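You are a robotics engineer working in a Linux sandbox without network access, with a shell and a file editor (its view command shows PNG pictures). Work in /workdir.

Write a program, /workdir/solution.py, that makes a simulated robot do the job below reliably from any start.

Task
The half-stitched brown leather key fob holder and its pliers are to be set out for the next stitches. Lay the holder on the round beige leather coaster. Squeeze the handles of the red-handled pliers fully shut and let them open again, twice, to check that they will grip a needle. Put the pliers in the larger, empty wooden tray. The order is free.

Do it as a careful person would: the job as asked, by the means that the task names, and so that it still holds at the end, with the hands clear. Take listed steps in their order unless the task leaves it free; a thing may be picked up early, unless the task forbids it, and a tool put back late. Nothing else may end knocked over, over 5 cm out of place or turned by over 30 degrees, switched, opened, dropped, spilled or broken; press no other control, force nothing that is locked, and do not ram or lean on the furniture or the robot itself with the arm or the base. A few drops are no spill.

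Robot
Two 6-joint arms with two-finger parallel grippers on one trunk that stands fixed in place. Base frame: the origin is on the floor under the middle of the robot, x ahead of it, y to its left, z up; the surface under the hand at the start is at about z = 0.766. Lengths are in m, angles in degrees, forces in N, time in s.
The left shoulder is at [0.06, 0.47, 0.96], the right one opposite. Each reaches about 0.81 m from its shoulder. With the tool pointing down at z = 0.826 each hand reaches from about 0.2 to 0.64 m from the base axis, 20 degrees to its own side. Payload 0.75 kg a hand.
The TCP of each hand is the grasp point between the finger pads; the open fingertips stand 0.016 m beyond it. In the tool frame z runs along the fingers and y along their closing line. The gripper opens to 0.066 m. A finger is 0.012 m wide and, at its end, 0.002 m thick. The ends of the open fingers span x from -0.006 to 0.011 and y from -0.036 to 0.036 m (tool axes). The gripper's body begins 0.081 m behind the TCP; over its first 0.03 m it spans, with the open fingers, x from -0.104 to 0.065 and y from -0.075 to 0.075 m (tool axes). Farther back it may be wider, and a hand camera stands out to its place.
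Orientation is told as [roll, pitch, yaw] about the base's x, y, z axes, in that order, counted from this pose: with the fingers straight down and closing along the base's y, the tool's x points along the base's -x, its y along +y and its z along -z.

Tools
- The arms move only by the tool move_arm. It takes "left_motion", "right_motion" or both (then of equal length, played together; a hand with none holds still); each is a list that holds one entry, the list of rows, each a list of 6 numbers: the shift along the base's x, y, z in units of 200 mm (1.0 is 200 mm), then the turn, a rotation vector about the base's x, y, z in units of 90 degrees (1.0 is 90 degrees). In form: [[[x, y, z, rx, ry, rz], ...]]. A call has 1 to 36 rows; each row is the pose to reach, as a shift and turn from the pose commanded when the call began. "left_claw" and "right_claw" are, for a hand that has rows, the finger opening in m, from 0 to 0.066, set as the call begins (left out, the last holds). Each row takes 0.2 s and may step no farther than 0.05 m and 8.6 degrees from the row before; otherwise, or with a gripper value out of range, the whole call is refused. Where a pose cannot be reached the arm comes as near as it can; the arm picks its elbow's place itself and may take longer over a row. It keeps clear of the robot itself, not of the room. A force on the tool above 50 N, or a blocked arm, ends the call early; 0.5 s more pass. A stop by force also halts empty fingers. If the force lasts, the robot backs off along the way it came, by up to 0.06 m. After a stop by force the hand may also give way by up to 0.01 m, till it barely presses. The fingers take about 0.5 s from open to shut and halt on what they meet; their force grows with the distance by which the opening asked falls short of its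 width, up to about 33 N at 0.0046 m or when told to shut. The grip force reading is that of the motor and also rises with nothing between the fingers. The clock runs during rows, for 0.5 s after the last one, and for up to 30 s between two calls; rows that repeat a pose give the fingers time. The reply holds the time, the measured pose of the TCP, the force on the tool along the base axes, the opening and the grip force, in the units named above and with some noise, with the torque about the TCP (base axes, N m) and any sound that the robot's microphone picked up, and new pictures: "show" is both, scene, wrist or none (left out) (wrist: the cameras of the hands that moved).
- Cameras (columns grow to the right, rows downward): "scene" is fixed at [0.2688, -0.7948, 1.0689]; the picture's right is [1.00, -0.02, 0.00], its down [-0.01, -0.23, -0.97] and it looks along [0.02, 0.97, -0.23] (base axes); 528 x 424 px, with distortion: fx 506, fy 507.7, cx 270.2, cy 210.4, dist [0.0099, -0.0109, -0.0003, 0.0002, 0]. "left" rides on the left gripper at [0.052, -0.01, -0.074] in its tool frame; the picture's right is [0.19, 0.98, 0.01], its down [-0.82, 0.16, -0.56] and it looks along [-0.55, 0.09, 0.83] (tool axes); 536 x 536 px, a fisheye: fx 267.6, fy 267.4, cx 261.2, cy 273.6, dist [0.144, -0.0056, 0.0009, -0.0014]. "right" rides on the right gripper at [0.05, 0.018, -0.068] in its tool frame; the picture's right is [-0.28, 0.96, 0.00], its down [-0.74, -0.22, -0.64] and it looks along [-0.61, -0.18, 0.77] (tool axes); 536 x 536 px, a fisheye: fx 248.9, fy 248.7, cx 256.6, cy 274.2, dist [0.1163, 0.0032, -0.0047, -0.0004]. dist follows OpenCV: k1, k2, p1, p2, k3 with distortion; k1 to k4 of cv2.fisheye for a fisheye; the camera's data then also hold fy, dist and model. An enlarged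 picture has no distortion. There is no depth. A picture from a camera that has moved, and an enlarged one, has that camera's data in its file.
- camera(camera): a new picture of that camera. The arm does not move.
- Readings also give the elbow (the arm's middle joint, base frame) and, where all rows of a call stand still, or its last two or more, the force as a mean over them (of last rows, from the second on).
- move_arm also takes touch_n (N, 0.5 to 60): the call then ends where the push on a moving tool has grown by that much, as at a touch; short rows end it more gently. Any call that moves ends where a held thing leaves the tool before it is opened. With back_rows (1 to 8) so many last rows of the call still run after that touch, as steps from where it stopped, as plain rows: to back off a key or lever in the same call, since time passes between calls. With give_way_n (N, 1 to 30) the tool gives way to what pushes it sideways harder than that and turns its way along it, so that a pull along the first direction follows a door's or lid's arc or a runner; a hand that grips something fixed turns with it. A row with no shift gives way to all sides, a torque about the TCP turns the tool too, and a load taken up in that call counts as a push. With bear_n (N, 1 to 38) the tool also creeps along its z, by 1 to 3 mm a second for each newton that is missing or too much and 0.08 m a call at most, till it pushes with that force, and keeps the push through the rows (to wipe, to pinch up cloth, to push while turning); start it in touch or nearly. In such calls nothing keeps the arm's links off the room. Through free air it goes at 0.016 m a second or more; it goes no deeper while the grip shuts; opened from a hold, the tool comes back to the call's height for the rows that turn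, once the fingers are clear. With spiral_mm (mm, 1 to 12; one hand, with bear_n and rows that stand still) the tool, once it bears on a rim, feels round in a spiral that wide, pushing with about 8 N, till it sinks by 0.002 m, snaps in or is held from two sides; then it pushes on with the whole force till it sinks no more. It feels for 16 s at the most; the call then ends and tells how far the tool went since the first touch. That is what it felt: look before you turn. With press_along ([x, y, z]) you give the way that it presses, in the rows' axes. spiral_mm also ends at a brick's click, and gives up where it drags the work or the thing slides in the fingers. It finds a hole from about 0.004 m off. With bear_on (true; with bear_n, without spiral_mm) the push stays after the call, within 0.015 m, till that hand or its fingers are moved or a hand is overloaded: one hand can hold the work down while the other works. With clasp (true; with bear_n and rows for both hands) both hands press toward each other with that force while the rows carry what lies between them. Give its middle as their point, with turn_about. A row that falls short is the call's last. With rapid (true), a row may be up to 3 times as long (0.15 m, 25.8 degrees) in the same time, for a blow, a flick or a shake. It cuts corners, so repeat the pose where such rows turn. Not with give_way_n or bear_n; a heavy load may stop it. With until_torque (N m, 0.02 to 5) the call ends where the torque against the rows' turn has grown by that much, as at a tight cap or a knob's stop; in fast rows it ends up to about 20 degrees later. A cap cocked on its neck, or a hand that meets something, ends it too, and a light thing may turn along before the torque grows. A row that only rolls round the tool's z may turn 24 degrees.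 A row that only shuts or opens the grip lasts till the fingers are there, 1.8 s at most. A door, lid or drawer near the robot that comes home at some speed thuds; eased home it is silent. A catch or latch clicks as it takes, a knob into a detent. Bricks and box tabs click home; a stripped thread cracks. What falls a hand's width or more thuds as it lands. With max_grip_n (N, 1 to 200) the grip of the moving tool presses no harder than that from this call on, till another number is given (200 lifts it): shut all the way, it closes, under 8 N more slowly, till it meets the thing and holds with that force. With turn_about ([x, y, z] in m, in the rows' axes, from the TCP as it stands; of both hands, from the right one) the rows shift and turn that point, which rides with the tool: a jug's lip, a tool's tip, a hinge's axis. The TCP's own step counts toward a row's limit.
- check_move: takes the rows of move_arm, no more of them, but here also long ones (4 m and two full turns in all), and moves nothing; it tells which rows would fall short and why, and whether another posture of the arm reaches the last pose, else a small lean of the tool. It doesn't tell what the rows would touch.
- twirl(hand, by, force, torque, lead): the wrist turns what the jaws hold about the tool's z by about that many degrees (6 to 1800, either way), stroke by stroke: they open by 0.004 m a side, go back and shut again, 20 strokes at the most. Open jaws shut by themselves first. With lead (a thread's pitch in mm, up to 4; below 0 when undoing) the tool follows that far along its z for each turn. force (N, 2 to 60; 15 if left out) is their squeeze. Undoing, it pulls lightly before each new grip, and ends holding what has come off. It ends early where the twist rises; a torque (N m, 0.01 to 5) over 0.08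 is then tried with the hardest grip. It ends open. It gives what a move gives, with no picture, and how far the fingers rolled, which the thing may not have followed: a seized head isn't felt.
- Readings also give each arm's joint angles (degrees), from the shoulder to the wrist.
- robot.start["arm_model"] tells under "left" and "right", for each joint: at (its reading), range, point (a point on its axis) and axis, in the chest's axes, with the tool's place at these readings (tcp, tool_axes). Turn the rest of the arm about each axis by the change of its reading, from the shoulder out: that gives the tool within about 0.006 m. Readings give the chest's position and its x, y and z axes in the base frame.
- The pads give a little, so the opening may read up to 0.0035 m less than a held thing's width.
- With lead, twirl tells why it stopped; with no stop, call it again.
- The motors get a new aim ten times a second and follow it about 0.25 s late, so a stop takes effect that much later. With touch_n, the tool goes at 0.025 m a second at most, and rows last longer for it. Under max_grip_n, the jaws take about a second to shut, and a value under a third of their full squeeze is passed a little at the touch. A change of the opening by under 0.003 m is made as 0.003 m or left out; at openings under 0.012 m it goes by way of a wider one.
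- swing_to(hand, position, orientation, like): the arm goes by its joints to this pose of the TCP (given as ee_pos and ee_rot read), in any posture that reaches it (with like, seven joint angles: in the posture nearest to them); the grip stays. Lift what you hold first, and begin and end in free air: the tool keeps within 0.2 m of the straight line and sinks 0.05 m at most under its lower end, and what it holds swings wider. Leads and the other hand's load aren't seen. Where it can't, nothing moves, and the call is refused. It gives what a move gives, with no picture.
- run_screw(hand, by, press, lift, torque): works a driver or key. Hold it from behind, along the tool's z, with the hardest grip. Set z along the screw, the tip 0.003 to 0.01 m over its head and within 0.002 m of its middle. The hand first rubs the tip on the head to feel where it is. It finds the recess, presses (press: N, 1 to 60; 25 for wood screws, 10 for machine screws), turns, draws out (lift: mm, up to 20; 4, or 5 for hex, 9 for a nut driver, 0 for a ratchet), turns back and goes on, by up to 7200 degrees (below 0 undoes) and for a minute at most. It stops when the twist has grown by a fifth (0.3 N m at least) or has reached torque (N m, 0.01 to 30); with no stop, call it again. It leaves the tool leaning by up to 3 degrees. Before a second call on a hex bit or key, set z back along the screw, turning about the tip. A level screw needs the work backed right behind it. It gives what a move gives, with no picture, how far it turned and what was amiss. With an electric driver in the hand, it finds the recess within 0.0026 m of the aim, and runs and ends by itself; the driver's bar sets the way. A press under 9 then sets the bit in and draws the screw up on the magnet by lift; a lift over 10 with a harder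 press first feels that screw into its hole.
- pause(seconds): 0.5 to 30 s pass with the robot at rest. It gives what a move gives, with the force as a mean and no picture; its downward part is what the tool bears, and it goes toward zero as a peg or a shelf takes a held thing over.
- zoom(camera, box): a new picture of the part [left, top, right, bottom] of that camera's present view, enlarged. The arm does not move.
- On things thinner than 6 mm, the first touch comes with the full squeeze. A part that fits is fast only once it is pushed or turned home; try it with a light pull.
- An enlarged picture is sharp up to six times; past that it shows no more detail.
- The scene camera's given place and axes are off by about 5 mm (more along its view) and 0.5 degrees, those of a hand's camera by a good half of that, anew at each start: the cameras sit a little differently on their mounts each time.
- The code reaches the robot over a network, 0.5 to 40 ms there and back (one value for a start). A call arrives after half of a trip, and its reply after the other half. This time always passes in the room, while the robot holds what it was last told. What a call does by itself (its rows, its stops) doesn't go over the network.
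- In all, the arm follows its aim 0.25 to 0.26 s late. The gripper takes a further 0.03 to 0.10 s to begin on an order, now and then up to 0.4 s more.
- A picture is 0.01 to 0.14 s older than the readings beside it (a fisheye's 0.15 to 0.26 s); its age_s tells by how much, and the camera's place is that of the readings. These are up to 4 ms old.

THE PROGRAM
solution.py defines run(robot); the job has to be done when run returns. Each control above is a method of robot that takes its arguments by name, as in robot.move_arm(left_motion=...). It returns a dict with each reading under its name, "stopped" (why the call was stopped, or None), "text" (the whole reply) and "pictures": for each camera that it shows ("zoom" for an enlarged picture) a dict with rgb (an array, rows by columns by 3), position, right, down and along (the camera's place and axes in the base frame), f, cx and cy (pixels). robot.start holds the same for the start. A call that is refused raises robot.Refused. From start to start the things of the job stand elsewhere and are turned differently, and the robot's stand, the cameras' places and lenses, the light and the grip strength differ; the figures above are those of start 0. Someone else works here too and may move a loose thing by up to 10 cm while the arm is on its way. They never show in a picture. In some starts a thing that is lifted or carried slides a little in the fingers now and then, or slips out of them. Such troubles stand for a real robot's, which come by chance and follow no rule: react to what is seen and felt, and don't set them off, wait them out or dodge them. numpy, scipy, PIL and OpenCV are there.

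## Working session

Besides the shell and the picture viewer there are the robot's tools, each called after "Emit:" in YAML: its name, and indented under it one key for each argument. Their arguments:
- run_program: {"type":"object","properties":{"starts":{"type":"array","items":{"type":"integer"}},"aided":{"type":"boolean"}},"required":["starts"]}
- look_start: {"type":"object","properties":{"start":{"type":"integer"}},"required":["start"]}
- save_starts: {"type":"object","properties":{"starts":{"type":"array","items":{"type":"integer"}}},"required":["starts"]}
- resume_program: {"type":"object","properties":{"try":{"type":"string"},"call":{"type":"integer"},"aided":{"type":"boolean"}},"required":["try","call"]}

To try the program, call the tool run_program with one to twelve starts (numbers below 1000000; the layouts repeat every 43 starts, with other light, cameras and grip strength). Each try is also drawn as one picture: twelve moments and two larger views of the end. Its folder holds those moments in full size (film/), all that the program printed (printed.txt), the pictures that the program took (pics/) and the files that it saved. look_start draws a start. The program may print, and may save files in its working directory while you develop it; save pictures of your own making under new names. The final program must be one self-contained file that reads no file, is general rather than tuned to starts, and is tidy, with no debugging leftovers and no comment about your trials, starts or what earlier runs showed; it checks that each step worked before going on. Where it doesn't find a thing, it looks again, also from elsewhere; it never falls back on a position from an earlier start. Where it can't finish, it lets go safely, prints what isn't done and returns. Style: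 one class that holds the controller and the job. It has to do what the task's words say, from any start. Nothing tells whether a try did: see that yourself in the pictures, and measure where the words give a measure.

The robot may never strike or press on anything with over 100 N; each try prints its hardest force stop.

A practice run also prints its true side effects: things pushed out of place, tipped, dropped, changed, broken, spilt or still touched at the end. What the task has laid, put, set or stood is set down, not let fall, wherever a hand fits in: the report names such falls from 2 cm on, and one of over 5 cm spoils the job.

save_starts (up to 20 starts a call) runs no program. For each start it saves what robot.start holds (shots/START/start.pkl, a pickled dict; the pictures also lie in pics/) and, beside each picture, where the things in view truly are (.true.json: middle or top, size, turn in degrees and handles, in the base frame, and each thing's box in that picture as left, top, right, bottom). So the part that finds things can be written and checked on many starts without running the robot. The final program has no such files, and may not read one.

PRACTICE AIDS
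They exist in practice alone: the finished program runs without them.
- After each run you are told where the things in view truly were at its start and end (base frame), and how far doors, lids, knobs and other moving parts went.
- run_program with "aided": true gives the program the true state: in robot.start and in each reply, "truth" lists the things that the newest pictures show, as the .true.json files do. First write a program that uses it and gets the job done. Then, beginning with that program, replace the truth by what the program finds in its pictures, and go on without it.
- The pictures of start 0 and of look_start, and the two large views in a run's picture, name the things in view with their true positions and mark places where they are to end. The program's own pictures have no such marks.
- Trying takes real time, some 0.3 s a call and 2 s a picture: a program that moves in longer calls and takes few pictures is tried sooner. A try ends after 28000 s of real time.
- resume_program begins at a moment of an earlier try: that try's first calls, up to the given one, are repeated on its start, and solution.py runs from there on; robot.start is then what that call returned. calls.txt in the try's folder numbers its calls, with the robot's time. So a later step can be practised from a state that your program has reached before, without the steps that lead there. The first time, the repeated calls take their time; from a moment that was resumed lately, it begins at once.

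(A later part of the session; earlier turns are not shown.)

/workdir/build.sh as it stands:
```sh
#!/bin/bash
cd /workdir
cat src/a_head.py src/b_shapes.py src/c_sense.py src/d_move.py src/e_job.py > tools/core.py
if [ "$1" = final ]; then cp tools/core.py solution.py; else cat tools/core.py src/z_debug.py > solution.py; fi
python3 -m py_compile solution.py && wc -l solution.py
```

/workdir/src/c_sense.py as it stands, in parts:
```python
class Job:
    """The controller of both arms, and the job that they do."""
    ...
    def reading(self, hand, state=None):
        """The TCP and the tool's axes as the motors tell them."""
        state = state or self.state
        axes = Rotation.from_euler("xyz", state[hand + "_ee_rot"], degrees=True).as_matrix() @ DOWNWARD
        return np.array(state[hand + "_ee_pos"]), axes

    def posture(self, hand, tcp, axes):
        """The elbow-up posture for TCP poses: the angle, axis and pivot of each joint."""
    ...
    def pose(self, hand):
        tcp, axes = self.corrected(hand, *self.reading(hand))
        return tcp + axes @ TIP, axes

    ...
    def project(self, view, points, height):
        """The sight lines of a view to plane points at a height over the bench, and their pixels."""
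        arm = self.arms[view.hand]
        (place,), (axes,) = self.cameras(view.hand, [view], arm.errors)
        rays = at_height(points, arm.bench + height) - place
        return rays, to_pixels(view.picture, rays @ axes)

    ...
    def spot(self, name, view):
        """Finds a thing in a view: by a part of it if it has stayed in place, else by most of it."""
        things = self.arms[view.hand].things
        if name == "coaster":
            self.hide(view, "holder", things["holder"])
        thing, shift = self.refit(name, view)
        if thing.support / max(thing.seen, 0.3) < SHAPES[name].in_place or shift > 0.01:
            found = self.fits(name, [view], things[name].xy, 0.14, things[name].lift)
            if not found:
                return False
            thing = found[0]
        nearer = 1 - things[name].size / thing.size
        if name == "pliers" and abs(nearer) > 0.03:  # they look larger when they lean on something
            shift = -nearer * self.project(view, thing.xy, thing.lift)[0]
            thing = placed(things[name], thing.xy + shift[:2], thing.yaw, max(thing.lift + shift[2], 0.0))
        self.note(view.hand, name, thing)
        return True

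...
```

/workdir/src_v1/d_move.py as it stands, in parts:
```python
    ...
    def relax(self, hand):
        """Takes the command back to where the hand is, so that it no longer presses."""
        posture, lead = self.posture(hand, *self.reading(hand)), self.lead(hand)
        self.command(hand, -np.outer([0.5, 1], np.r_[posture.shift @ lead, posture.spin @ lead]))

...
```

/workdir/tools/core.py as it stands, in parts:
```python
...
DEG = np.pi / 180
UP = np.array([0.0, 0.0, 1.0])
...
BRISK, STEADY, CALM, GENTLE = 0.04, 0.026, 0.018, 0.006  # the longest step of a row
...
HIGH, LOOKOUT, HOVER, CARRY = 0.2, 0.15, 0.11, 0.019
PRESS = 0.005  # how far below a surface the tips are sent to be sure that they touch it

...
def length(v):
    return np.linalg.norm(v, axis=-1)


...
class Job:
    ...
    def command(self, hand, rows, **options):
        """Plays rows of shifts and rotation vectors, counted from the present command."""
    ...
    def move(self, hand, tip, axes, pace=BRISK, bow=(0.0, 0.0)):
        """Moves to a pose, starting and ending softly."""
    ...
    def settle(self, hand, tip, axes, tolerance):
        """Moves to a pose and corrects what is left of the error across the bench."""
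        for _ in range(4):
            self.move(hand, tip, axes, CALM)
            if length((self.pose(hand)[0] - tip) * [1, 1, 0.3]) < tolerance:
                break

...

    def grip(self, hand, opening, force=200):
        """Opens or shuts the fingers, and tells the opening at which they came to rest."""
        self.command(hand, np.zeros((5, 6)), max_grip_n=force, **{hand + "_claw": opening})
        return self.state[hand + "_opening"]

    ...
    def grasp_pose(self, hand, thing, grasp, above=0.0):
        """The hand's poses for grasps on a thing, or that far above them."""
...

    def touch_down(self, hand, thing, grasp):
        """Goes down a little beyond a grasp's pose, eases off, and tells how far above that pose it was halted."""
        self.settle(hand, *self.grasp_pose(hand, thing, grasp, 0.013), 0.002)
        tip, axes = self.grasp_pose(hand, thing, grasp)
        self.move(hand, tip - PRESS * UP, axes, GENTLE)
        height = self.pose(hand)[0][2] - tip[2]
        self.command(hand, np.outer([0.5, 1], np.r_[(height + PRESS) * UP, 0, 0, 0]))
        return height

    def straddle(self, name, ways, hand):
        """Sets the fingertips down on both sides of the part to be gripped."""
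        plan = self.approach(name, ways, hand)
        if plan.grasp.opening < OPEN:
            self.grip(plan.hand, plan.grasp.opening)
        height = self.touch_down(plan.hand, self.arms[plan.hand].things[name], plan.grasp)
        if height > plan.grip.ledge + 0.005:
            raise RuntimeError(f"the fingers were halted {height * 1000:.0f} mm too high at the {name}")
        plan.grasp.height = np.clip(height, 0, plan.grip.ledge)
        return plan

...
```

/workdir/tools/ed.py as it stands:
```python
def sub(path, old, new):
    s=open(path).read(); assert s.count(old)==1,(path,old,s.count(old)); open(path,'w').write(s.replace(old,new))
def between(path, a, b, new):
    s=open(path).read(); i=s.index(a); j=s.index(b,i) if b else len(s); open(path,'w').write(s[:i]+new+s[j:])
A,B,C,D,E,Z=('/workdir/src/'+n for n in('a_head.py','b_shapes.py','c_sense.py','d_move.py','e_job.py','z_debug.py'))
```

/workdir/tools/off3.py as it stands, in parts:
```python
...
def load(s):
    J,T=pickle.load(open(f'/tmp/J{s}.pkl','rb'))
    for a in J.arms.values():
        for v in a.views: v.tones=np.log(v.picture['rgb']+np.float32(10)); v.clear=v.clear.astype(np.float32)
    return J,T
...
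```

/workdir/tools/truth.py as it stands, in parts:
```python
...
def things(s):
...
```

```bash
cd /workdir && cat > tools/leadchk.py <<'EOF'
import sys; sys.path.insert(0,'/workdir/tools')
from dbg import *
np.set_printoptions(precision=2,suppress=True,linewidth=200)
X=[]
for d in sys.argv[1:]:
    arms,_=pickle.load(open(f'/workdir/runs/{d}/job.pkl','rb')); J=Job.__new__(Job); J.arms=arms
    L=pickle.load(open(f'/workdir/runs/{d}/joints.pkl','rb')); last={}
    q=lambda h,r:J.posture(h,*r).angles[[1,2,4]]/DEG
    for m in L:
        h=m['hand']; p=last.get(h); last[h]=m
        if p is None or m['n']<32: continue
        w=(m['want'][0][-1],m['want'][1][-1]); b=m['before'][0]; a=m['after'][0]
        if length((w[0]-b[0])[:2])<0.002 and w[0][2]>b[0][2]+0.01 and J.posture(h,*w).stretch<0.59:
            X.append(np.r_[m['n']-p['n'],p['z']*1000,q(h,w)-q(h,b),q(h,a)-q(h,w),q(h,b)-q(h,p['after'][0]),p['after'][1][[1,2,4]]/DEG,m['before'][1][[1,2,4]]/DEG,m['after'][1][[1,2,4]]/DEG])
X=np.array(X); X=X[np.argsort(X[:,1])]
print('gap z0 | wanted dq | err | drift | lead prev | lead before | lead after')
for x in X[::2]: print(int(x[0]),int(x[1]),*[x[k:k+3] for k in range(2,20,3)])
EOF
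OMP_NUM_THREADS=1 python3 tools/leadchk.py 009_start{0,2,4,5,6,8} | sed 's/  */ /g'
```

```text
gap z0 | wanted dq | err | drift | lead prev | lead before | lead after
4 -5 [-2.11 -0.56 2.68] [-0.17 -0.66 0.29] [-0.01 0.03 0.02] [ 2.65 0.91 -0.44] [ 1.43 0.73 -0.2 ] [-1.59 -0.5 0.26]
4 -5 [-4.44 -0.69 5.16] [ 0.53 -0.59 0.42] [-0.02 0.01 0.01] [ 2.13 -0.2 -0.09] [ 0.92 -0.23 -0.12] [-1.77 -0.62 0.22]
4 -4 [-3.65 -1.61 5.29] [ 1.06 -1.42 0.84] [ 0.04 -0.06 0.03] [ 2.2 0.14 -0.38] [ 1.06 -0.08 -0.28] [-1.99 -0.4 0.17]
4 -4 [-0.9 -1.72 2.64] [ 0.88 -2.04 0.88] [ 0.06 -0.16 0.24] [ 2.86 1.14 -0.93] [1.8 0.21 0.16] [-2.02 -0.6 0.34]
4 -4 [-1.49 -0.88 2.37] [ 0.25 -2.23 1. ] [-0.11 0.21 -0.28] [ 2.83 1.02 -0.17] [ 1.57 0.83 -0.38] [-1.79 -0.08 0.21]
4 -2 [-1.08 -2.04 3.03] [ 0.29 -2.28 1.25] [-0.18 0.4 -0.17] [ 1.77 0.9 -0.65] [ 1.73 0.85 -0.63] [-1.77 -0.6 0.28]
4 -2 [-1.94 0. 1.86] [ 0.46 -0.53 0.4 ] [-0.02 0.11 -0.43] [ 1.68 0.31 -0.44] [ 1.1 0.15 -0.01] [-1.87 -0.54 0.31]
4 -2 [-1.87 0.28 1.57] [ 0.84 -0.24 0.79] [-0.05 -0.03 0.2 ] [ 1.76 -0.1 -0.05] [ 0.5 0.34 -0.3 ] [-1.81 -0.43 0.26]
4 -1 [-1.2 -1.03 2.15] [ 0.57 -0.13 -0.18] [ 0.12 -0.45 0.59] [ 1.68 0.04 -0.37] [ 0.82 -0.25 0.33] [-1.9 -0.55 0.32]
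3 -1 [-3.84 -3.71 7.6 ] [ 0.7 -0.53 0.21] [-0.03 0.01 0.15] [ 2.3 1.01 -0.22] [0.67 0.38 0.26] [-1.44 -0.54 0.25]
3 0 [-3.92 -3.53 7.45] [ 0.31 0.08 -0.11] [-0.03 0. 0.02] [ 2.54 1.05 -0.89] [0.89 0.07 0.18] [-1.48 -0.52 0.35]
3 0 [-4.78 0.04 4.66] [ 0.79 -1.34 1.29] [ 0.02 -0.1 0.28] [ 1.45 -0.2 -0.43] [ 0.65 0.1 -0.33] [-1.94 -0.52 0.35]
3 0 [-5.8 -3.35 8.6 ] [0.42 0.4 0.53] [-0.12 -0.02 0.57] [1.1 0.46 0.11] [ 0.21 0.04 -0.26] [-1.05 -0.57 0.27]
3 0 [-4.8 -1.93 3.17] [0.47 0.02 0.6 ] [-0.02 -0.05 -0.14] [ 1.82 0.45 -0.34] [ 0.48 0.37 -0.36] [-1.51 -0.51 0.23]
10 1 [-5.35 -1.73 7.05] [ 0.1 0.02 -0.01] [-0.02 -0.05 0. ] [ 2.62 0.46 -0.08] [ 0.93 0.22 -0. ] [-1.54 -0.48 0.32]
3 1 [-4.46 0.3 4.18] [ 0.59 -0.61 0.29] [ 0.02 -0.03 0. ] [ 1.26 -0.01 -0.3 ] [ 0.66 -0.06 0.19] [-1.57 -0.5 0.17]
4 1 [-3.87 -1.1 5. ] [ 1.05 -0.21 0.25] [-0.02 0.01 0.02] [ 1.56 -0.07 -0.27] [ 0.42 -0.43 0.26] [-1.85 -0.61 0.31]
10 1 [-7.62 -0.91 8.53] [0.86 0.43 0.38] [-0.2 0.06 -0.26] [ 3.02 0.86 -0.78] [ 0.06 0.35 -0.3 ] [-1.07 -0.51 0.23]
10 1 [-2.84 -3.72 6.5 ] [ 0.7 -0.93 0.59] [-0.19 0.27 0.22] [ 1.82 1.12 -0.49] [0.7 0.44 0.04] [-1.5 -0.54 0.34]
3 2 [-5.06 -0.14 2.17] [ 0.78 0.39 -0.54] [-0.04 0.06 -0.03] [ 1.32 0.29 -0.37] [0.24 0.05 0.21] [-1.41 -0.38 0.23]
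3 4 [-6.6 -2.36 3.16] [0.55 0.33 0.11] [-0.09 -0.39 0.22] [1.44 0.11 0.29] [ 0.06 0.29 -0.04] [-0.94 -0.4 0.34]
1 50 [-2.39 -7.92 10.24] [ 0.21 -0.21 -0.01] [0. 0. 0.] [-1.5 -0.54 0.34] [-1.5 -0.54 0.34] [-1.44 -0.48 0.36]
1 50 [-3.84 -6.97 10.8 ] [ 0.3 -0.48 0.19] [0. 0. 0.] [-1.48 -0.52 0.35] [-1.48 -0.52 0.35] [-1.6 -0.49 0.34]
1 50 [-3.84 -6.57 10.38] [ 0.07 -0.13 -0.19] [0. 0. 0.] [-1.31 -0.55 0.34] [-1.31 -0.55 0.34] [-1.39 -0.55 0.37]
1 50 [-4.79 -7.18 11.96] [ 0.05 0.13 -0.24] [0. 0. 0.] [-1.28 -0.54 0.34] [-1.28 -0.54 0.34] [-1.14 -0.53 0.36]
1 50 [-10.01 -3.59 13.6 ] [ 0.15 -0.15 0.16] [0. 0. 0.] [-1.07 -0.51 0.23] [-1.07 -0.51 0.23] [-1.04 -0.51 0.25]
1 50 [-9.07 -3.44 12.53] [ 0.27 -0.33 0.34] [0. 0. 0.] [-1.12 -0.5 0.25] [-1.12 -0.5 0.25] [-1.14 -0.5 0.26]
1 50 [-7.25 -2.41 5.36] [ 0.29 -0.82 0.71] [0. 0. 0.] [-1.41 -0.38 0.23] [-1.41 -0.38 0.23] [-1.55 -0.4 0.24]
1 50 [-3.52 -5.22 8.59] [ 0.95 -1.73 0.91] [0. 0. 0.] [-1.81 -0.38 0.26] [-1.81 -0.38 0.26] [-1.82 -0.54 0.34]
1 50 [-5.93 -3.96 9.91] [ 0.19 -0.54 0.5 ] [0. 0. 0.] [-1.61 -0.55 0.3 ] [-1.61 -0.55 0.3 ] [-1.31 -0.51 0.25]
1 50 [-6.92 -4.34 10.95] [ 0.26 -0.58 0.37] [0. 0. 0.] [-1.28 -0.52 0.3 ] [-1.28 -0.52 0.3 ] [-1.18 -0.49 0.3 ]
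1 50 [-8.17 -3.01 9.08] [ 0.29 -0.25 0.25] [0. 0. 0.] [-1.19 -0.47 0.33] [-1.19 -0.47 0.33] [-1.29 -0.51 0.34]
1 50 [-3.64 -7.2 10.89] [ 0.13 -0.4 0.11] [0. 0. 0.] [-1.44 -0.54 0.25] [-1.44 -0.54 0.25] [-1.25 -0.49 0.25]
1 109 [-2.47 -3.24 5.63] [ 0.37 -0.66 0.26] [0. 0. 0.] [-1.67 -0.52 0.35] [-1.67 -0.52 0.35] [-1.8 -0.56 0.33]
2 109 [-0.42 -7.65 8.08] [ 0.33 -0.81 0.62] [ 0. -0.08 0.07] [-1.5 -0.49 0.31] [-1.63 -0.38 -0.01] [-0.55 -0.34 0.27]
2 109 [-2.44 -3.59 6.06] [ 0.27 0.11 -0.14] [-0.29 0.09 -0.11] [-1.31 -0.51 0.25] [-1.25 -0.28 0.2 ] [-1.37 -0.54 0.3 ]
2 109 [-3.27 -3.99 7.13] [-0.01 0.2 -0.24] [-0. -0.03 0.07] [-1.18 -0.49 0.3 ] [-1.29 -0.46 0.24] [-1.15 -0.54 0.3 ]
1 109 [ -5.47 -11. 16.44] [ 0.05 -0.31 0.28] [0. 0. 0.] [-1.45 -0.61 0.31] [-1.45 -0.61 0.31] [-1.28 -0.48 0.1 ]
2 109 [ -2.19 -13.35 15.55] [ 0.19 0.59 -0.93] [ 0.04 -0.2 0.3 ] [-1.59 -0.48 0.27] [-1.61 -0.48 0.26] [-1.21 -0.4 0.26]
2 109 [-4.4 -3.45 7.88] [ 0.34 -0.13 0.41] [-0.24 0.01 -0.05] [-1.14 -0.5 0.26] [-0.99 -0.2 -0.28] [-1.13 -0.55 0.25]
1 109 [-1.6 -5.13 6.04] [ 0.22 -0.59 0.25] [0. 0. 0.] [-1.58 -0.58 0.28] [-1.58 -0.58 0.28] [-1.37 -0.55 0.28]
1 109 [ -1.97 -15.13 17.07] [ 0.02 -0.44 0.31] [0. 0. 0.] [-1.39 -0.55 0.37] [-1.39 -0.55 0.37] [-0.63 -0.49 0.32]
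1 109 [-2.38 -5.51 7.73] [ 0.14 -0.17 -0.01] [0. 0. 0.] [-1.02 -0.55 0.27] [-1.02 -0.55 0.27] [-1.09 -0.58 0.29]
1 109 [-3.17 -4.1 7.23] [ 0.04 -0.11 0.1 ] [0. 0. 0.] [-1.18 -0.46 0.25] [-1.18 -0.46 0.25] [-1. -0.5 0.23]
2 109 [-3.56 -5.11 6.39] [-0.69 -0.52 0.44] [-0.25 0.06 -0.03] [-1.07 -0.5 0.31] [ 0.05 -0.22 0.02] [-1.04 -0.52 0.29]
2 150 [-2.92 -6.96 9.89] [-0.03 -0.31 0.72] [ 0.01 0.01 -0.02] [ 0.65 0.38 -0.25] [ 0.63 0.36 -0.23] [-1.09 -0.42 0.26]
2 150 [-3.11 -6.5 9.64] [ 0.34 -0.02 -0.05] [-0.01 0.06 -0.05] [ 0.86 0.48 -0.3 ] [ 0.79 0.44 -0.26] [-1.33 -0.55 0.31]
2 150 [-2.69 -6.81 9.51] [0.08 0.18 0.23] [0. 0. 0.] [ 0.85 0.46 -0.34] [ 0.74 0.46 -0.33] [-1.27 -0.59 0.31]
2 150 [-0.58 -8.72 9.31] [ 0.39 -0.39 0.4 ] [0. 0. 0.] [ 0.77 0.39 -0.35] [ 0.79 0.42 -0.34] [-1.35 -0.54 0.35]
2 150 [-1.02 -8.51 9.52] [ 0.23 -0.34 0.31] [0. 0. 0.] [ 0.63 0.41 -0.32] [ 0.71 0.46 -0.34] [-0.94 -0.5 0.34]
2 150 [-0.8 -8.59 9.42] [ 0.28 0.05 -0.06] [0. 0. 0.] [ 0.35 -0.52 0.28] [ 0.38 -0.55 0.3 ] [-1.09 -0.55 0.3 ]
2 150 [-0.88 -8.79 9.71] [ 0.09 -0.03 0.11] [0. 0. 0.] [ 0.6 0.44 -0.29] [ 0.6 0.44 -0.3 ] [-1.08 -0.57 0.31]
```

```bash
cd /workdir && for r in 008_start{1,7,11,14} 009_start{0,5,6,8}; do echo $r; grep -h "same tray\|see tray [a-z]* 1 " runs/$r/log.txt | sed 's/ lift.*//; s/yaw.*//; s/\(same\|see\) tray//' | tr '\n' ' ' | sed 's/  */ /g'; echo; done
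```

```text
008_start1
[32 t92] left 1 xy [506.1 -83. ] [66 t148] left 1 xy [504.3 -81.4] [160 t323] left 1 xy [504.9 -81.4] 
008_start7
[34 t92] right 1 xy [ 360.8 -177.9] [60 t135] right 1 xy [ 360.9 -178.5] [131 t246] right 1 xy [ 360.5 -179.1] 
008_start11
[34 t92] right 1 xy [ 245.1 -295.5] [57 t132] right 1 xy [ 244.3 -295.2] [86 t193] right 1 xy [ 243.6 -296.3] [218 t438] right 1 xy [ 245.1 -294.2] 
008_start14
[34 t92] right 1 xy [ 409.3 -240.7] [61 t144] right 1 xy [ 409. -240.8] [155 t305] right 1 xy [ 410. -239.9] 
009_start0
[32 t89] right 1 xy [ 351.6 -146.6] [54 t124] right 1 xy [ 350.5 -146.9] [77 t160] right 1 xy [ 351. -146.1] [104 t204] right 1 xy [ 352.6 -149.1] [202 t368] right 1 xy [ 342.8 -141.2] 
009_start5
[33 t94] left 1 xy [ 437.7 -146.2] [66 t150] left 1 xy [ 438.3 -142. ] [141 t280] left 1 xy [ 441.3 -141.6] 
009_start6
[33 t91] right 1 xy [ 307.1 -229.5] [69 t162] right 1 xy [ 310.7 -236.3] [145 t292] right 1 xy [ 307.4 -238. ] 
009_start8
[33 t90] right 1 xy [ 409.5 -225.9] [59 t132] right 1 xy [ 407.5 -222.1] [136 t264] right 1 xy [ 408.7 -221.8] 
```

```bash
cd /workdir && PYTHONPATH=tools python3 - <<'EOF'
from ed import *
sub(D,"    def grip(self",'''    def relax(self, hand, share):
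        """Takes the command a share of the way back to where the hand is, so that it no longer presses."""
        posture, lead = self.posture(hand, *self.reading(hand)), share * self.lead(hand)
        self.command(hand, -np.outer([0.5, 1], np.r_[posture.shift @ lead, posture.spin @ lead]))

    def grip(self''')
between(E,"    def touch_down(","    def straddle(",'''    def touch_down(self, hand, thing, grasp):
        """Goes down a little beyond a grasp's pose, eases off, and tells how far above that pose it was halted."""
        tip, axes = self.grasp_pose(hand, thing, grasp)
        self.settle(hand, tip + 0.013 * UP, axes, 0.002)
        for share in (0.9, 0.4):
            self.move(hand, tip - PRESS * UP, axes, GENTLE)
            halt = self.pose(hand)[0][2]
            self.relax(hand, share)
            if self.pose(hand)[0][2] < halt + 0.0015:
                break
        return halt - tip[2]

''')
sub(A,"PRESS = 0.005 ","PRESS = 0.004 ")
sub(C,'''        nearer = 1 - things[name].size / thing.size
        if name == "pliers" and abs(nearer) > 0.03:  # they look larger when they lean on something
            shift = -nearer * self.project(view, thing.xy, thing.lift)[0]
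''','''        if name == "pliers":  # they look larger when they lie or lean on something
            shift = (things[name].size / thing.size - 1) * self.project(view, thing.xy, thing.lift)[0]
''')
EOF
./build.sh
```

```text
1276 solution.py
```

Emit:
run_program:
  starts: [9,12,13,15,16,17,18,19]
  aided: true

```text
start 9: the program ran to its end; ended at 244 s after 117 calls; force stops 0; side effects: none; picture: runs/010_start9/film.png
truly, at the start (base frame, m): leather key fob holder middle [0.553, -0.042, 0.76], turned -150.0 degrees; leather coaster blank middle [0.264, 0.073, 0.751], turned -166.0 degrees; pliers handle middle [0.404, 0.049, 0.754], turned to 11.0 degrees (shut 11.0, open 0.0); needle-nose pliers middle [0.394, 0.071, 0.754], turned -175.0 degrees; finished work tray middle [0.361, -0.264, 0.761], turned -89.0 degrees; clamp screw middle [0.534, 0.242, 0.829], turned to 0.0 degrees (shut 0.0, open 720.0); spare harness needle middle [0.48, 0.068, 0.75], turned -85.0 degrees; opened needle packet middle [0.521, 0.17, 0.75], its own corners [[0.487, 0.201, 0.749], [0.493, 0.134, 0.749], [0.554, 0.139, 0.749], [0.549, 0.206, 0.749]], 100% lying open; thread burner button middle [0.52, -0.27, 0.766], slid to -0.0 (shut 0.0, open 0.002); thread burner middle [0.519, -0.257, 0.757], turned -87.0 degrees; bone folder middle [0.554, 0.096, 0.752], turned -27.0 degrees; clamp jaw middle [0.538, 0.315, 0.83], slid to 0.0 (shut 0.0, open 0.007); waxed thread middle [0.507, -0.094, 0.755]; car key fob unlock button middle [0.537, -0.043, 0.764], slid to -0.0 (shut 0.0, open 0.001); thread spool middle [0.55, -0.391, 0.769], turned -112.0 degrees; harness needle middle [0.577, -0.132, 0.75], turned 101.0 degrees
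truly, at the end (base frame, m): leather key fob holder middle [0.262, 0.072, 0.764], turned -121.0 degrees; leather coaster blank middle [0.266, 0.076, 0.751], turned -166.0 degrees; pliers handle middle [0.381, -0.259, 0.76], turned to 11.0 degrees (shut 11.0, open 0.0); needle-nose pliers middle [0.359, -0.268, 0.759], turned -86.0 degrees; finished work tray middle [0.368, -0.262, 0.761], turned -89.0 degrees; lid middle [0.387, -0.605, 0.866], turned -175.0 degrees; black dye bottle middle [0.387, -0.605, 0.81], turned -175.0 degrees; clamp jaw middle [0.538, 0.315, 0.83], slid to 0.0 (shut 0.0, open 0.007); leather offcut middle [0.519, 0.412, 0.751], turned -26.0 degrees; clamp screw middle [0.534, 0.242, 0.829], turned to 0.0 degrees (shut 0.0, open 720.0); thread spool middle [0.55, -0.391, 0.769], turned -112.0 degrees; leather wallet back middle [0.506, -0.551, 0.752], turned -89.0 degrees; thread burner button middle [0.52, -0.27, 0.766], slid to -0.0 (shut 0.0, open 0.002); thread burner middle [0.519, -0.257, 0.757], turned -87.0 degrees; dyeing board middle [0.552, -0.554, 0.75], turned -93.0 degrees; leather offcut middle [0.6, 0.419, 0.751], turned -26.0 degrees
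truly, parts that move: pliers handle turns from 11 (shut) to 0 (open) degrees: 11 at the start, -0 to 11 on the way, 11 at the end; clamp screw turns from 0 (shut) to 720 (open) degrees: 0 at the start, 0 to 0 on the way, 0 at the end; thread burner button slides from 0 (shut) to 2 (open) mm: -0 at the start, -0 to -0 on the way, -0 at the end; clamp jaw slides from 0 (shut) to 7 (open) mm: 0 at the start, 0 to 0 on the way, 0 at the end; car key fob unlock button slides from 0 (shut) to 1 (open) mm: -0 at the start, -0 to -0 on the way, -0 at the end; car key fob lock button slides from 0 (shut) to 1 (open) mm: -0 at the start, -0 to -0 on the way, -0 at the end
calls 117 cpu 57

start 12: the program ran to its end; ended at 232 s after 112 calls; force stops 0; side effects: none; picture: runs/010_start12/film.png
truly, at the start (base frame, m): leather key fob holder middle [0.584, -0.064, 0.858], turned -148.0 degrees; leather coaster blank middle [0.419, 0.07, 0.847], turned -99.0 degrees; pliers handle middle [0.275, -0.085, 0.851], turned to 11.0 degrees (shut 11.0, open 0.0); needle-nose pliers middle [0.275, -0.113, 0.85], turned -20.0 degrees; finished work tray middle [0.354, -0.294, 0.859], turned -91.0 degrees; thread burner middle [0.514, -0.38, 0.855], turned -87.0 degrees; punching pad middle [0.617, 0.626, 0.879], turned -93.0 degrees; thread burner button middle [0.515, -0.394, 0.864], slid to -0.0 (shut 0.0, open 0.002); granite slab middle [0.617, 0.626, 0.86], turned -90.0 degrees; waxed thread middle [0.58, -0.109, 0.85]; leather offcut middle [0.513, 0.43, 0.847], turned 45.0 degrees; lid middle [0.403, -0.544, 0.99], turned 5.0 degrees; edge gum bottle middle [0.403, -0.544, 0.92], turned 5.0 degrees; thread spool middle [0.591, -0.438, 0.868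], turned -52.0 degrees; pencil middle [0.652, -0.322, 0.85], turned 175.0 degrees; clamp jaw middle [0.55, 0.337, 0.937], slid to 0.0 (shut 0.0, open 0.008)
truly, at the end (base frame, m): leather key fob holder middle [0.416, 0.071, 0.862], turned -137.0 degrees; leather coaster blank middle [0.421, 0.073, 0.847], turned -99.0 degrees; pliers handle middle [0.342, -0.296, 0.857], turned to 11.0 degrees (shut 11.0, open 0.0); needle-nose pliers middle [0.367, -0.285, 0.857], turned 93.0 degrees; finished work tray middle [0.351, -0.291, 0.859], turned -91.0 degrees; lid middle [0.403, -0.544, 0.99], turned 5.0 degrees; edge gum bottle middle [0.403, -0.544, 0.92], turned 5.0 degrees; clamp jaw middle [0.55, 0.337, 0.937], slid to 0.0 (shut 0.0, open 0.008); thread burner button middle [0.515, -0.394, 0.864], slid to -0.0 (shut 0.0, open 0.002); leather offcut middle [0.513, 0.43, 0.847], turned 45.0 degrees; thread burner middle [0.514, -0.38, 0.855], turned -87.0 degrees; clamp screw middle [0.549, 0.255, 0.935], turned to 0.0 degrees (shut 0.0, open 720.0); thread spool middle [0.591, -0.438, 0.868], turned -52.0 degrees; leather offcut middle [0.633, 0.452, 0.847], turned -21.0 degrees; opened needle packet middle [0.538, 0.174, 0.846], its own corners [[0.498, 0.207, 0.846], [0.508, 0.132, 0.846], [0.577, 0.14, 0.846], [0.568, 0.216, 0.846]], 100% lying open; car key fob unlock button middle [0.399, 0.064, 0.866], slid to -0.0 (shut 0.0, open 0.001)
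truly, parts that move: pliers handle turns from 11 (shut) to 0 (open) degrees: 11 at the start, -0 to 11 on the way, 11 at the end; thread burner button slides from 0 (shut) to 2 (open) mm: -0 at the start, -0 to -0 on the way, -0 at the end; clamp jaw slides from 0 (shut) to 8 (open) mm: 0 at the start, 0 to 0 on the way, 0 at the end; clamp screw turns from 0 (shut) to 720 (open) degrees: 0 at the start, 0 to 0 on the way, 0 at the end; car key fob unlock button slides from 0 (shut) to 1 (open) mm: -0 at the start, -0 to -0 on the way, -0 at the end; car key fob lock button slides from 0 (shut) to 1 (open) mm: -0 at the start, -0 to -0 on the way, -0 at the end
calls 112 cpu 54

start 13: the program ran to its end; ended at 230 s after 113 calls; force stops 0; side effects: none; picture: runs/010_start13/film.png
truly, at the start (base frame, m): leather key fob holder middle [0.584, -0.02, 0.751], turned -144.0 degrees; leather coaster blank middle [0.363, 0.111, 0.742], turned -126.0 degrees; pliers handle middle [0.414, -0.091, 0.745], turned to 11.0 degrees (shut 11.0, open 0.0); needle-nose pliers middle [0.395, -0.076, 0.745], turned -148.0 degrees; finished work tray middle [0.343, -0.385, 0.752], turned -150.0 degrees; lid middle [0.492, -0.473, 0.854], turned 19.0 degrees; thread burner button middle [0.52, -0.235, 0.757], slid to -0.0 (shut 0.0, open 0.002); thread burner middle [0.51, -0.227, 0.748], turned -36.0 degrees; spare harness needle middle [0.46, 0.08, 0.741], turned -51.0 degrees; spare harness needle middle [0.491, 0.105, 0.741], turned -59.0 degrees; saddle tan dye bottle middle [0.492, -0.473, 0.799], turned 19.0 degrees; harness needle middle [0.548, -0.195, 0.741], turned -160.0 degrees; clamp screw middle [0.534, 0.26, 0.82], turned to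 0.0 degrees (shut 0.0, open 720.0); opened needle packet middle [0.529, 0.187, 0.741], its own corners [[0.492, 0.215, 0.741], [0.505, 0.148, 0.74], [0.566, 0.16, 0.741], [0.553, 0.226, 0.741]], 100% lying open; thread spool middle [0.632, -0.348, 0.763], turned -63.0 degrees; bone folder middle [0.57, 0.117, 0.743], turned -21.0 degrees
truly, at the end (base frame, m): leather key fob holder middle [0.365, 0.109, 0.755], turned -136.0 degrees; leather coaster blank middle [0.364, 0.112, 0.742], turned -125.0 degrees; pliers handle middle [0.358, -0.394, 0.75], turned to 11.0 degrees (shut 11.0, open 0.0); needle-nose pliers middle [0.338, -0.38, 0.75], turned -145.0 degrees; finished work tray middle [0.346, -0.384, 0.752], turned -150.0 degrees; lid middle [0.492, -0.473, 0.854], turned 19.0 degrees; lid middle [0.37, -0.628, 0.854], turned -33.0 degrees; saddle tan dye bottle middle [0.492, -0.473, 0.799], turned 19.0 degrees; black dye bottle middle [0.37, -0.628, 0.799], turned -33.0 degrees; clamp jaw middle [0.53, 0.333, 0.821], slid to 0.0 (shut 0.0, open 0.007); clamp screw middle [0.534, 0.26, 0.82], turned to 0.0 degrees (shut 0.0, open 720.0); leather offcut middle [0.535, 0.433, 0.742], turned 33.0 degrees; thread burner middle [0.51, -0.227, 0.748], turned -36.0 degrees; thread burner button middle [0.52, -0.235, 0.757], slid to -0.0 (shut 0.0, open 0.002); car key fob unlock button middle [0.35, 0.103, 0.759], slid to -0.0 (shut 0.0, open 0.001); car key fob middle [0.366, 0.11, 0.752], turned -135.0 degrees
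truly, parts that move: pliers handle turns from 11 (shut) to 0 (open) degrees: 11 at the start, -0 to 11 on the way, 11 at the end; thread burner button slides from 0 (shut) to 2 (open) mm: -0 at the start, -0 to -0 on the way, -0 at the end; clamp screw turns from 0 (shut) to 720 (open) degrees: 0 at the start, 0 to 0 on the way, 0 at the end; clamp jaw slides from 0 (shut) to 7 (open) mm: 0 at the start, 0 to 0 on the way, 0 at the end; car key fob unlock button slides from 0 (shut) to 1 (open) mm: -0 at the start, -0 to -0 on the way, -0 at the end; car key fob lock button slides from 0 (shut) to 1 (open) mm: -0 at the start, -0 to -0 on the way, -0 at the end
calls 113 cpu 52

start 15: the program ran to its end; ended at 294 s after 148 calls; force stops 0; side effects: none; picture: runs/010_start15/film.png
truly, at the start (base frame, m): leather key fob holder middle [0.625, 0.082, 0.869], turned -145.0 degrees; leather coaster blank middle [0.309, 0.268, 0.858], turned 21.0 degrees; pliers handle middle [0.359, 0.171, 0.861], turned to 11.0 degrees (shut 11.0, open 0.0); needle-nose pliers middle [0.383, 0.158, 0.861], turned 42.0 degrees; finished work tray middle [0.33, -0.249, 0.869], turned 131.0 degrees; clamp screw middle [0.577, 0.402, 0.947], turned to 0.0 degrees (shut 0.0, open 720.0); spare harness needle middle [0.519, 0.209, 0.857], turned -81.0 degrees; opened needle packet middle [0.568, 0.319, 0.857], its own corners [[0.527, 0.351, 0.856], [0.54, 0.276, 0.856], [0.609, 0.288, 0.856], [0.597, 0.363, 0.856]], 100% lying open; spare harness needle middle [0.531, 0.14, 0.857], turned -124.0 degrees; waxed thread middle [0.589, 0.005, 0.858]; clamp jaw middle [0.574, 0.485, 0.948], slid to 0.0 (shut 0.0, open 0.009); bone folder middle [0.614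, 0.239, 0.859], turned -22.0 degrees; car key fob lock button middle [0.615, 0.067, 0.873], slid to -0.0 (shut 0.0, open 0.001); thread burner button middle [0.591, -0.21, 0.875], slid to -0.0 (shut 0.0, open 0.002); thread burner middle [0.598, -0.198, 0.865], turned -122.0 degrees; harness needle middle [0.686, -0.007, 0.857], turned -150.0 degrees
truly, at the end (base frame, m): leather key fob holder middle [0.306, 0.268, 0.873], turned -174.0 degrees; leather coaster blank middle [0.31, 0.269, 0.858], turned 21.0 degrees; pliers handle middle [0.341, -0.222, 0.867], turned to 11.0 degrees (shut 11.0, open 0.0); needle-nose pliers middle [0.339, -0.249, 0.867], turned -24.0 degrees; finished work tray middle [0.329, -0.251, 0.869], turned 131.0 degrees; lid middle [0.452, -0.5, 0.975], turned 126.0 degrees; car key fob unlock button middle [0.288, 0.274, 0.877], slid to -0.0 (shut 0.0, open 0.001); car key fob lock button middle [0.29, 0.259, 0.877], slid to -0.0 (shut 0.0, open 0.001); car key fob middle [0.309, 0.269, 0.87], turned -173.0 degrees; black dye bottle middle [0.452, -0.5, 0.918], turned 126.0 degrees; thread tail middle [0.328, 0.217, 0.86]; clamp screw middle [0.577, 0.402, 0.947], turned to 0.0 degrees (shut 0.0, open 720.0); lid middle [0.584, -0.359, 0.995], turned -95.0 degrees; clamp jaw middle [0.574, 0.485, 0.948], slid to 0.0 (shut 0.0, open 0.009); edge gum bottle middle [0.584, -0.359, 0.928], turned -95.0 degrees; opened needle packet middle [0.568, 0.319, 0.857], its own corners [[0.527, 0.351, 0.856], [0.54, 0.276, 0.856], [0.609, 0.288, 0.856], [0.597, 0.363, 0.856]], 100% lying open
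truly, parts that move: pliers handle turns from 11 (shut) to 0 (open) degrees: 11 at the start, -0 to 11 on the way, 11 at the end; clamp screw turns from 0 (shut) to 720 (open) degrees: 0 at the start, 0 to 0 on the way, 0 at the end; clamp jaw slides from 0 (shut) to 9 (open) mm: 0 at the start, 0 to 0 on the way, 0 at the end; car key fob lock button slides from 0 (shut) to 1 (open) mm: -0 at the start, -0 to -0 on the way, -0 at the end; thread burner button slides from 0 (shut) to 2 (open) mm: -0 at the start, -0 to -0 on the way, -0 at the end; car key fob unlock button slides from 0 (shut) to 1 (open) mm: -0 at the start, -0 to -0 on the way, -0 at the end
calls 148 cpu 58

start 16: the program ran to its end; ended at 816 s after 405 calls; force stops 0; side effects: thread is still touched; picture: runs/010_start16/film.png
truly, at the start (base frame, m): leather key fob holder middle [0.537, 0.067, 0.758], turned -142.0 degrees; leather coaster blank middle [0.326, 0.22, 0.749], turned 152.0 degrees; pliers handle middle [0.296, 0.023, 0.751], turned to 11.0 degrees (shut 11.0, open 0.0); needle-nose pliers middle [0.31, 0.004, 0.751], turned 16.0 degrees; finished work tray middle [0.351, -0.154, 0.759], turned 175.0 degrees; broken needle point middle [0.416, 0.193, 0.747], turned -36.0 degrees; spare harness needle middle [0.432, 0.196, 0.747], turned -28.0 degrees; thread burner button middle [0.492, -0.192, 0.763], slid to -0.0 (shut 0.0, open 0.002); thread burner middle [0.49, -0.18, 0.755], turned -82.0 degrees; spare harness needle middle [0.432, 0.117, 0.747], turned -95.0 degrees; clamp screw middle [0.478, 0.341, 0.825], turned to 0.0 degrees (shut 0.0, open 720.0); spare harness needle middle [0.47, 0.128, 0.747], turned -121.0 degrees; opened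 needle packet middle [0.476, 0.269, 0.748], its own corners [[0.438, 0.295, 0.747], [0.454, 0.23, 0.747], [0.513, 0.244, 0.747], [0.498, 0.309, 0.747]], 100% lying open; bone folder middle [0.519, 0.202, 0.75], turned -19.0 degrees; harness needle middle [0.544, -0.046, 0.747], turned 125.0 degrees; car key fob unlock button middle [0.522, 0.064, 0.762], slid to -0.0 (shut 0.0, open 0.001)
truly, at the end (base frame, m): leather key fob holder middle [0.272, -0.456, 0.924], turned -4.0 degrees; leather coaster blank middle [0.326, 0.22, 0.749], turned 152.0 degrees; pliers handle middle [0.347, -0.14, 0.757], turned to 11.0 degrees (shut 11.0, open 0.0); needle-nose pliers middle [0.355, -0.163, 0.757], turned 0.0 degrees; finished work tray middle [0.353, -0.151, 0.759], turned 175.0 degrees; thread tail middle [0.262, -0.443, 0.918]; waxed thread middle [0.366, -0.395, 0.815]; waxed thread middle [0.369, -0.376, 0.799]; clamp jaw middle [0.471, 0.413, 0.827], slid to 0.0 (shut 0.0, open 0.007); clamp screw middle [0.478, 0.341, 0.825], turned to 0.0 degrees (shut 0.0, open 720.0); lid middle [0.567, 0.428, 0.869], turned -86.0 degrees; leather offcut middle [0.473, 0.511, 0.748], turned 35.0 degrees; opened needle packet middle [0.476, 0.269, 0.748], its own corners [[0.438, 0.295, 0.747], [0.454, 0.23, 0.747], [0.513, 0.244, 0.747], [0.498, 0.309, 0.747]], 100% lying open; edge gum bottle middle [0.567, 0.428, 0.81], turned -86.0 degrees; harness needle middle [0.484, -0.273, 0.747], turned 130.0 degrees; broken needle point middle [0.416, 0.193, 0.747], turned -36.0 degrees
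truly, parts that move: pliers handle turns from 11 (shut) to 0 (open) degrees: 11 at the start, -0 to 11 on the way, 11 at the end; thread burner button slides from 0 (shut) to 2 (open) mm: -0 at the start, -0 to -0 on the way, -0 at the end; clamp screw turns from 0 (shut) to 720 (open) degrees: 0 at the start, 0 to 0 on the way, 0 at the end; car key fob unlock button slides from 0 (shut) to 1 (open) mm: -0 at the start, -0 to -0 on the way, -0 at the end; clamp jaw slides from 0 (shut) to 7 (open) mm: 0 at the start, 0 to 0 on the way, 0 at the end; car key fob lock button slides from 0 (shut) to 1 (open) mm: -0 at the start, -0 to -0 on the way, -0 at the end
Trouble: not found: holder
Trouble: not found: holder
Not done: lay the holder on the coaster
calls 405 cpu 163

start 17: the program ran to its end; ended at 305 s after 158 calls; force stops 0; side effects: none; picture: runs/010_start17/film.png
truly, at the start (base frame, m): leather key fob holder middle [0.548, -0.057, 0.77], turned -146.0 degrees; leather coaster blank middle [0.302, 0.118, 0.761], turned -173.0 degrees; pliers handle middle [0.334, -0.074, 0.764], turned to 11.0 degrees (shut 11.0, open 0.0); needle-nose pliers middle [0.311, -0.065, 0.763], turned -130.0 degrees; finished work tray middle [0.346, -0.407, 0.77], turned -161.0 degrees; thread burner button middle [0.474, -0.277, 0.776], slid to -0.0 (shut 0.0, open 0.002); thread burner middle [0.47, -0.265, 0.767], turned -72.0 degrees; waxed thread middle [0.526, -0.18, 0.761]; spare harness needle middle [0.424, 0.039, 0.759], turned -64.0 degrees; spare harness needle middle [0.437, 0.078, 0.759], turned -54.0 degrees; harness needle middle [0.599, -0.19, 0.759], turned 158.0 degrees; thread spool middle [0.592, -0.388, 0.781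], turned -53.0 degrees; clamp screw middle [0.51, 0.228, 0.84], turned to 0.0 degrees (shut 0.0, open 720.0); pencil middle [0.642, -0.305, 0.763], turned -151.0 degrees; opened needle packet middle [0.501, 0.154, 0.76], its own corners [[0.465, 0.184, 0.759], [0.476, 0.116, 0.759], [0.537, 0.125, 0.759], [0.527, 0.193, 0.759]], 100% lying open; ballpoint pen middle [0.651, -0.144, 0.763], turned 163.0 degrees
truly, at the end (base frame, m): leather key fob holder middle [0.301, 0.118, 0.774], turned -126.0 degrees; leather coaster blank middle [0.302, 0.12, 0.761], turned -172.0 degrees; pliers handle middle [0.36, -0.418, 0.769], turned to 11.0 degrees (shut 11.0, open 0.0); needle-nose pliers middle [0.343, -0.4, 0.769], turned -156.0 degrees; finished work tray middle [0.348, -0.409, 0.77], turned -161.0 degrees; lid middle [0.362, -0.611, 0.884], turned 104.0 degrees; edge gum bottle middle [0.362, -0.611, 0.824], turned 104.0 degrees; clamp jaw middle [0.509, 0.302, 0.841], slid to 0.0 (shut 0.0, open 0.008); leather offcut middle [0.478, 0.38, 0.76], turned 81.0 degrees; thread burner button middle [0.474, -0.277, 0.776], slid to -0.0 (shut 0.0, open 0.002); thread burner middle [0.47, -0.265, 0.767], turned -72.0 degrees; clamp screw middle [0.51, 0.228, 0.84], turned to 0.0 degrees (shut 0.0, open 720.0); pen pot middle [0.265, -0.699, 0.806], turned -24.0 degrees; punching pad middle [0.562, 0.563, 0.792], turned -91.0 degrees; car key fob middle [0.303, 0.12, 0.771], turned -126.0 degrees; leather offcut middle [0.581, 0.407, 0.76], turned -19.0 degrees
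truly, parts that move: pliers handle turns from 11 (shut) to 0 (open) degrees: 11 at the start, -0 to 11 on the way, 11 at the end; thread burner button slides from 0 (shut) to 2 (open) mm: -0 at the start, -0 to -0 on the way, -0 at the end; clamp screw turns from 0 (shut) to 720 (open) degrees: 0 at the start, 0 to 0 on the way, 0 at the end; clamp jaw slides from 0 (shut) to 8 (open) mm: 0 at the start, 0 to 0 on the way, 0 at the end; car key fob unlock button slides from 0 (shut) to 1 (open) mm: -0 at the start, -0 to -0 on the way, -0 at the end; car key fob lock button slides from 0 (shut) to 1 (open) mm: -0 at the start, -0 to -0 on the way, -0 at the end
Trouble: slip
Trouble: slip
calls 158 cpu 58

start 18: the program ran to its end; ended at 231 s after 114 calls; force stops 0; side effects: none; picture: runs/010_start18/film.png
truly, at the start (base frame, m): leather key fob holder middle [0.566, -0.058, 0.8], turned -148.0 degrees; leather coaster blank middle [0.343, 0.128, 0.791], turned -173.0 degrees; pliers handle middle [0.355, -0.075, 0.794], turned to 11.0 degrees (shut 11.0, open 0.0); needle-nose pliers middle [0.341, -0.053, 0.793], turned -167.0 degrees; finished work tray middle [0.297, -0.253, 0.801], turned 99.0 degrees; thread burner middle [0.467, -0.323, 0.797], turned -38.0 degrees; waxed thread middle [0.502, -0.16, 0.79]; thread burner button middle [0.477, -0.331, 0.806], slid to -0.0 (shut 0.0, open 0.002); car key fob lock button middle [0.556, -0.071, 0.804], slid to -0.0 (shut 0.0, open 0.001); spare harness needle middle [0.467, 0.016, 0.789], turned -44.0 degrees; thread spool middle [0.562, -0.412, 0.81], turned -64.0 degrees; broken needle point middle [0.441, 0.084, 0.789], turned -90.0 degrees; spare harness needle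 middle [0.517, 0.035, 0.789], turned -143.0 degrees; spare harness needle middle [0.514, 0.042, 0.789], turned -145.0 degrees; ballpoint pen middle [0.668, -0.151, 0.793], turned 160.0 degrees; pencil middle [0.652, -0.296, 0.793], turned -178.0 degrees
truly, at the end (base frame, m): leather key fob holder middle [0.345, 0.13, 0.804], turned -128.0 degrees; leather coaster blank middle [0.346, 0.128, 0.791], turned -173.0 degrees; pliers handle middle [0.299, -0.253, 0.799], turned to 11.0 degrees (shut 11.0, open 0.0); needle-nose pliers middle [0.275, -0.26, 0.799], turned -94.0 degrees; finished work tray middle [0.296, -0.252, 0.801], turned 99.0 degrees; lid middle [0.276, -0.631, 0.909], turned 109.0 degrees; black dye bottle middle [0.276, -0.631, 0.851], turned 109.0 degrees; thread burner middle [0.467, -0.323, 0.797], turned -38.0 degrees; thread burner button middle [0.477, -0.331, 0.806], slid to -0.0 (shut 0.0, open 0.002); clamp jaw middle [0.539, 0.313, 0.873], slid to 0.0 (shut 0.0, open 0.008); thread spool middle [0.562, -0.412, 0.81], turned -64.0 degrees; clamp screw middle [0.537, 0.237, 0.872], turned to 0.0 degrees (shut 0.0, open 720.0); car key fob middle [0.345, 0.133, 0.801], turned -128.0 degrees; car key fob unlock button middle [0.329, 0.122, 0.808], slid to -0.0 (shut 0.0, open 0.001); leather offcut middle [0.579, 0.401, 0.79], turned 3.0 degrees; car key fob lock button middle [0.339, 0.114, 0.808], slid to -0.0 (shut 0.0, open 0.001)
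truly, parts that move: pliers handle turns from 11 (shut) to 0 (open) degrees: 11 at the start, -0 to 11 on the way, 11 at the end; thread burner button slides from 0 (shut) to 2 (open) mm: -0 at the start, -0 to -0 on the way, -0 at the end; car key fob lock button slides from 0 (shut) to 1 (open) mm: -0 at the start, -0 to -0 on the way, -0 at the end; clamp jaw slides from 0 (shut) to 8 (open) mm: 0 at the start, 0 to 0 on the way, 0 at the end; clamp screw turns from 0 (shut) to 720 (open) degrees: 0 at the start, 0 to 0 on the way, 0 at the end; car key fob unlock button slides from 0 (shut) to 1 (open) mm: -0 at the start, -0 to -0 on the way, -0 at the end
calls 114 cpu 52

start 19: the program ran to its end; ended at 424 s after 218 calls; force stops 0; side effects: none; picture: runs/010_start19/film.png
truly, at the start (base frame, m): leather key fob holder middle [0.615, 0.073, 0.783], turned -142.0 degrees; leather coaster blank middle [0.347, 0.217, 0.774], turned -65.0 degrees; pliers handle middle [0.404, 0.12, 0.777], turned to 11.0 degrees (shut 11.0, open 0.0); needle-nose pliers middle [0.411, 0.096, 0.776], turned -4.0 degrees; finished work tray middle [0.411, -0.188, 0.784], turned 95.0 degrees; clamp screw middle [0.554, 0.361, 0.854], turned to 0.0 degrees (shut 0.0, open 720.0); spare harness needle middle [0.496, 0.182, 0.772], turned -128.0 degrees; spare harness needle middle [0.502, 0.156, 0.772], turned -93.0 degrees; opened needle packet middle [0.551, 0.286, 0.773], its own corners [[0.512, 0.312, 0.772], [0.528, 0.244, 0.772], [0.59, 0.259, 0.772], [0.574, 0.327, 0.772]], 100% lying open; bone folder middle [0.596, 0.215, 0.775], turned -19.0 degrees; clamp jaw middle [0.547, 0.436, 0.856], slid to 0.0 (shut 0.0, open 0.008); car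 key fob unlock button middle [0.599, 0.069, 0.787], slid to -0.0 (shut 0.0, open 0.001); glue spatula middle [0.664, 0.241, 0.775], turned -46.0 degrees; car key fob lock button middle [0.607, 0.059, 0.787], slid to -0.0 (shut 0.0, open 0.001); car key fob middle [0.617, 0.075, 0.781], turned -142.0 degrees; leather offcut middle [0.686, 0.315, 0.773], turned -22.0 degrees
truly, at the end (base frame, m): leather key fob holder middle [0.349, 0.219, 0.787], turned 121.0 degrees; leather coaster blank middle [0.347, 0.217, 0.774], turned -65.0 degrees; pliers handle middle [0.398, -0.194, 0.783], turned to 11.0 degrees (shut 11.0, open 0.0); needle-nose pliers middle [0.419, -0.181, 0.782], turned 101.0 degrees; finished work tray middle [0.411, -0.188, 0.784], turned 95.0 degrees; lid middle [0.518, -0.45, 0.881], turned 5.0 degrees; car key fob unlock button middle [0.347, 0.237, 0.791], slid to -0.0 (shut 0.0, open 0.001); car key fob lock button middle [0.336, 0.23, 0.791], slid to -0.0 (shut 0.0, open 0.001); car key fob middle [0.35, 0.218, 0.785], turned 121.0 degrees; dark brown dye bottle middle [0.518, -0.45, 0.828], turned 5.0 degrees; clamp jaw middle [0.547, 0.436, 0.856], slid to 0.0 (shut 0.0, open 0.008); clamp screw middle [0.554, 0.361, 0.854], turned to 0.0 degrees (shut 0.0, open 720.0); lid middle [0.599, -0.339, 0.881], turned -10.0 degrees; saddle tan dye bottle middle [0.599, -0.339, 0.828], turned -10.0 degrees; opened needle packet middle [0.551, 0.286, 0.773], its own corners [[0.512, 0.312, 0.772], [0.528, 0.244, 0.772], [0.59, 0.259, 0.772], [0.574, 0.327, 0.772]], 100% lying open; leather offcut middle [0.59, 0.507, 0.773], turned -8.0 degrees
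truly, parts that move: pliers handle turns from 11 (shut) to 0 (open) degrees: 11 at the start, -0 to 11 on the way, 11 at the end; clamp screw turns from 0 (shut) to 720 (open) degrees: 0 at the start, 0 to 0 on the way, 0 at the end; clamp jaw slides from 0 (shut) to 8 (open) mm: 0 at the start, 0 to 0 on the way, 0 at the end; car key fob unlock button slides from 0 (shut) to 1 (open) mm: -0 at the start, -0 to -0 on the way, -0 at the end; car key fob lock button slides from 0 (shut) to 1 (open) mm: -0 at the start, -0 to -0 on the way, -0 at the end; thread burner button slides from 0 (shut) to 2 (open) mm: -0 at the start, -0 to -0 on the way, -0 at the end
Trouble: slip
Trouble: slip
Trouble: slip
calls 218 cpu 76
```

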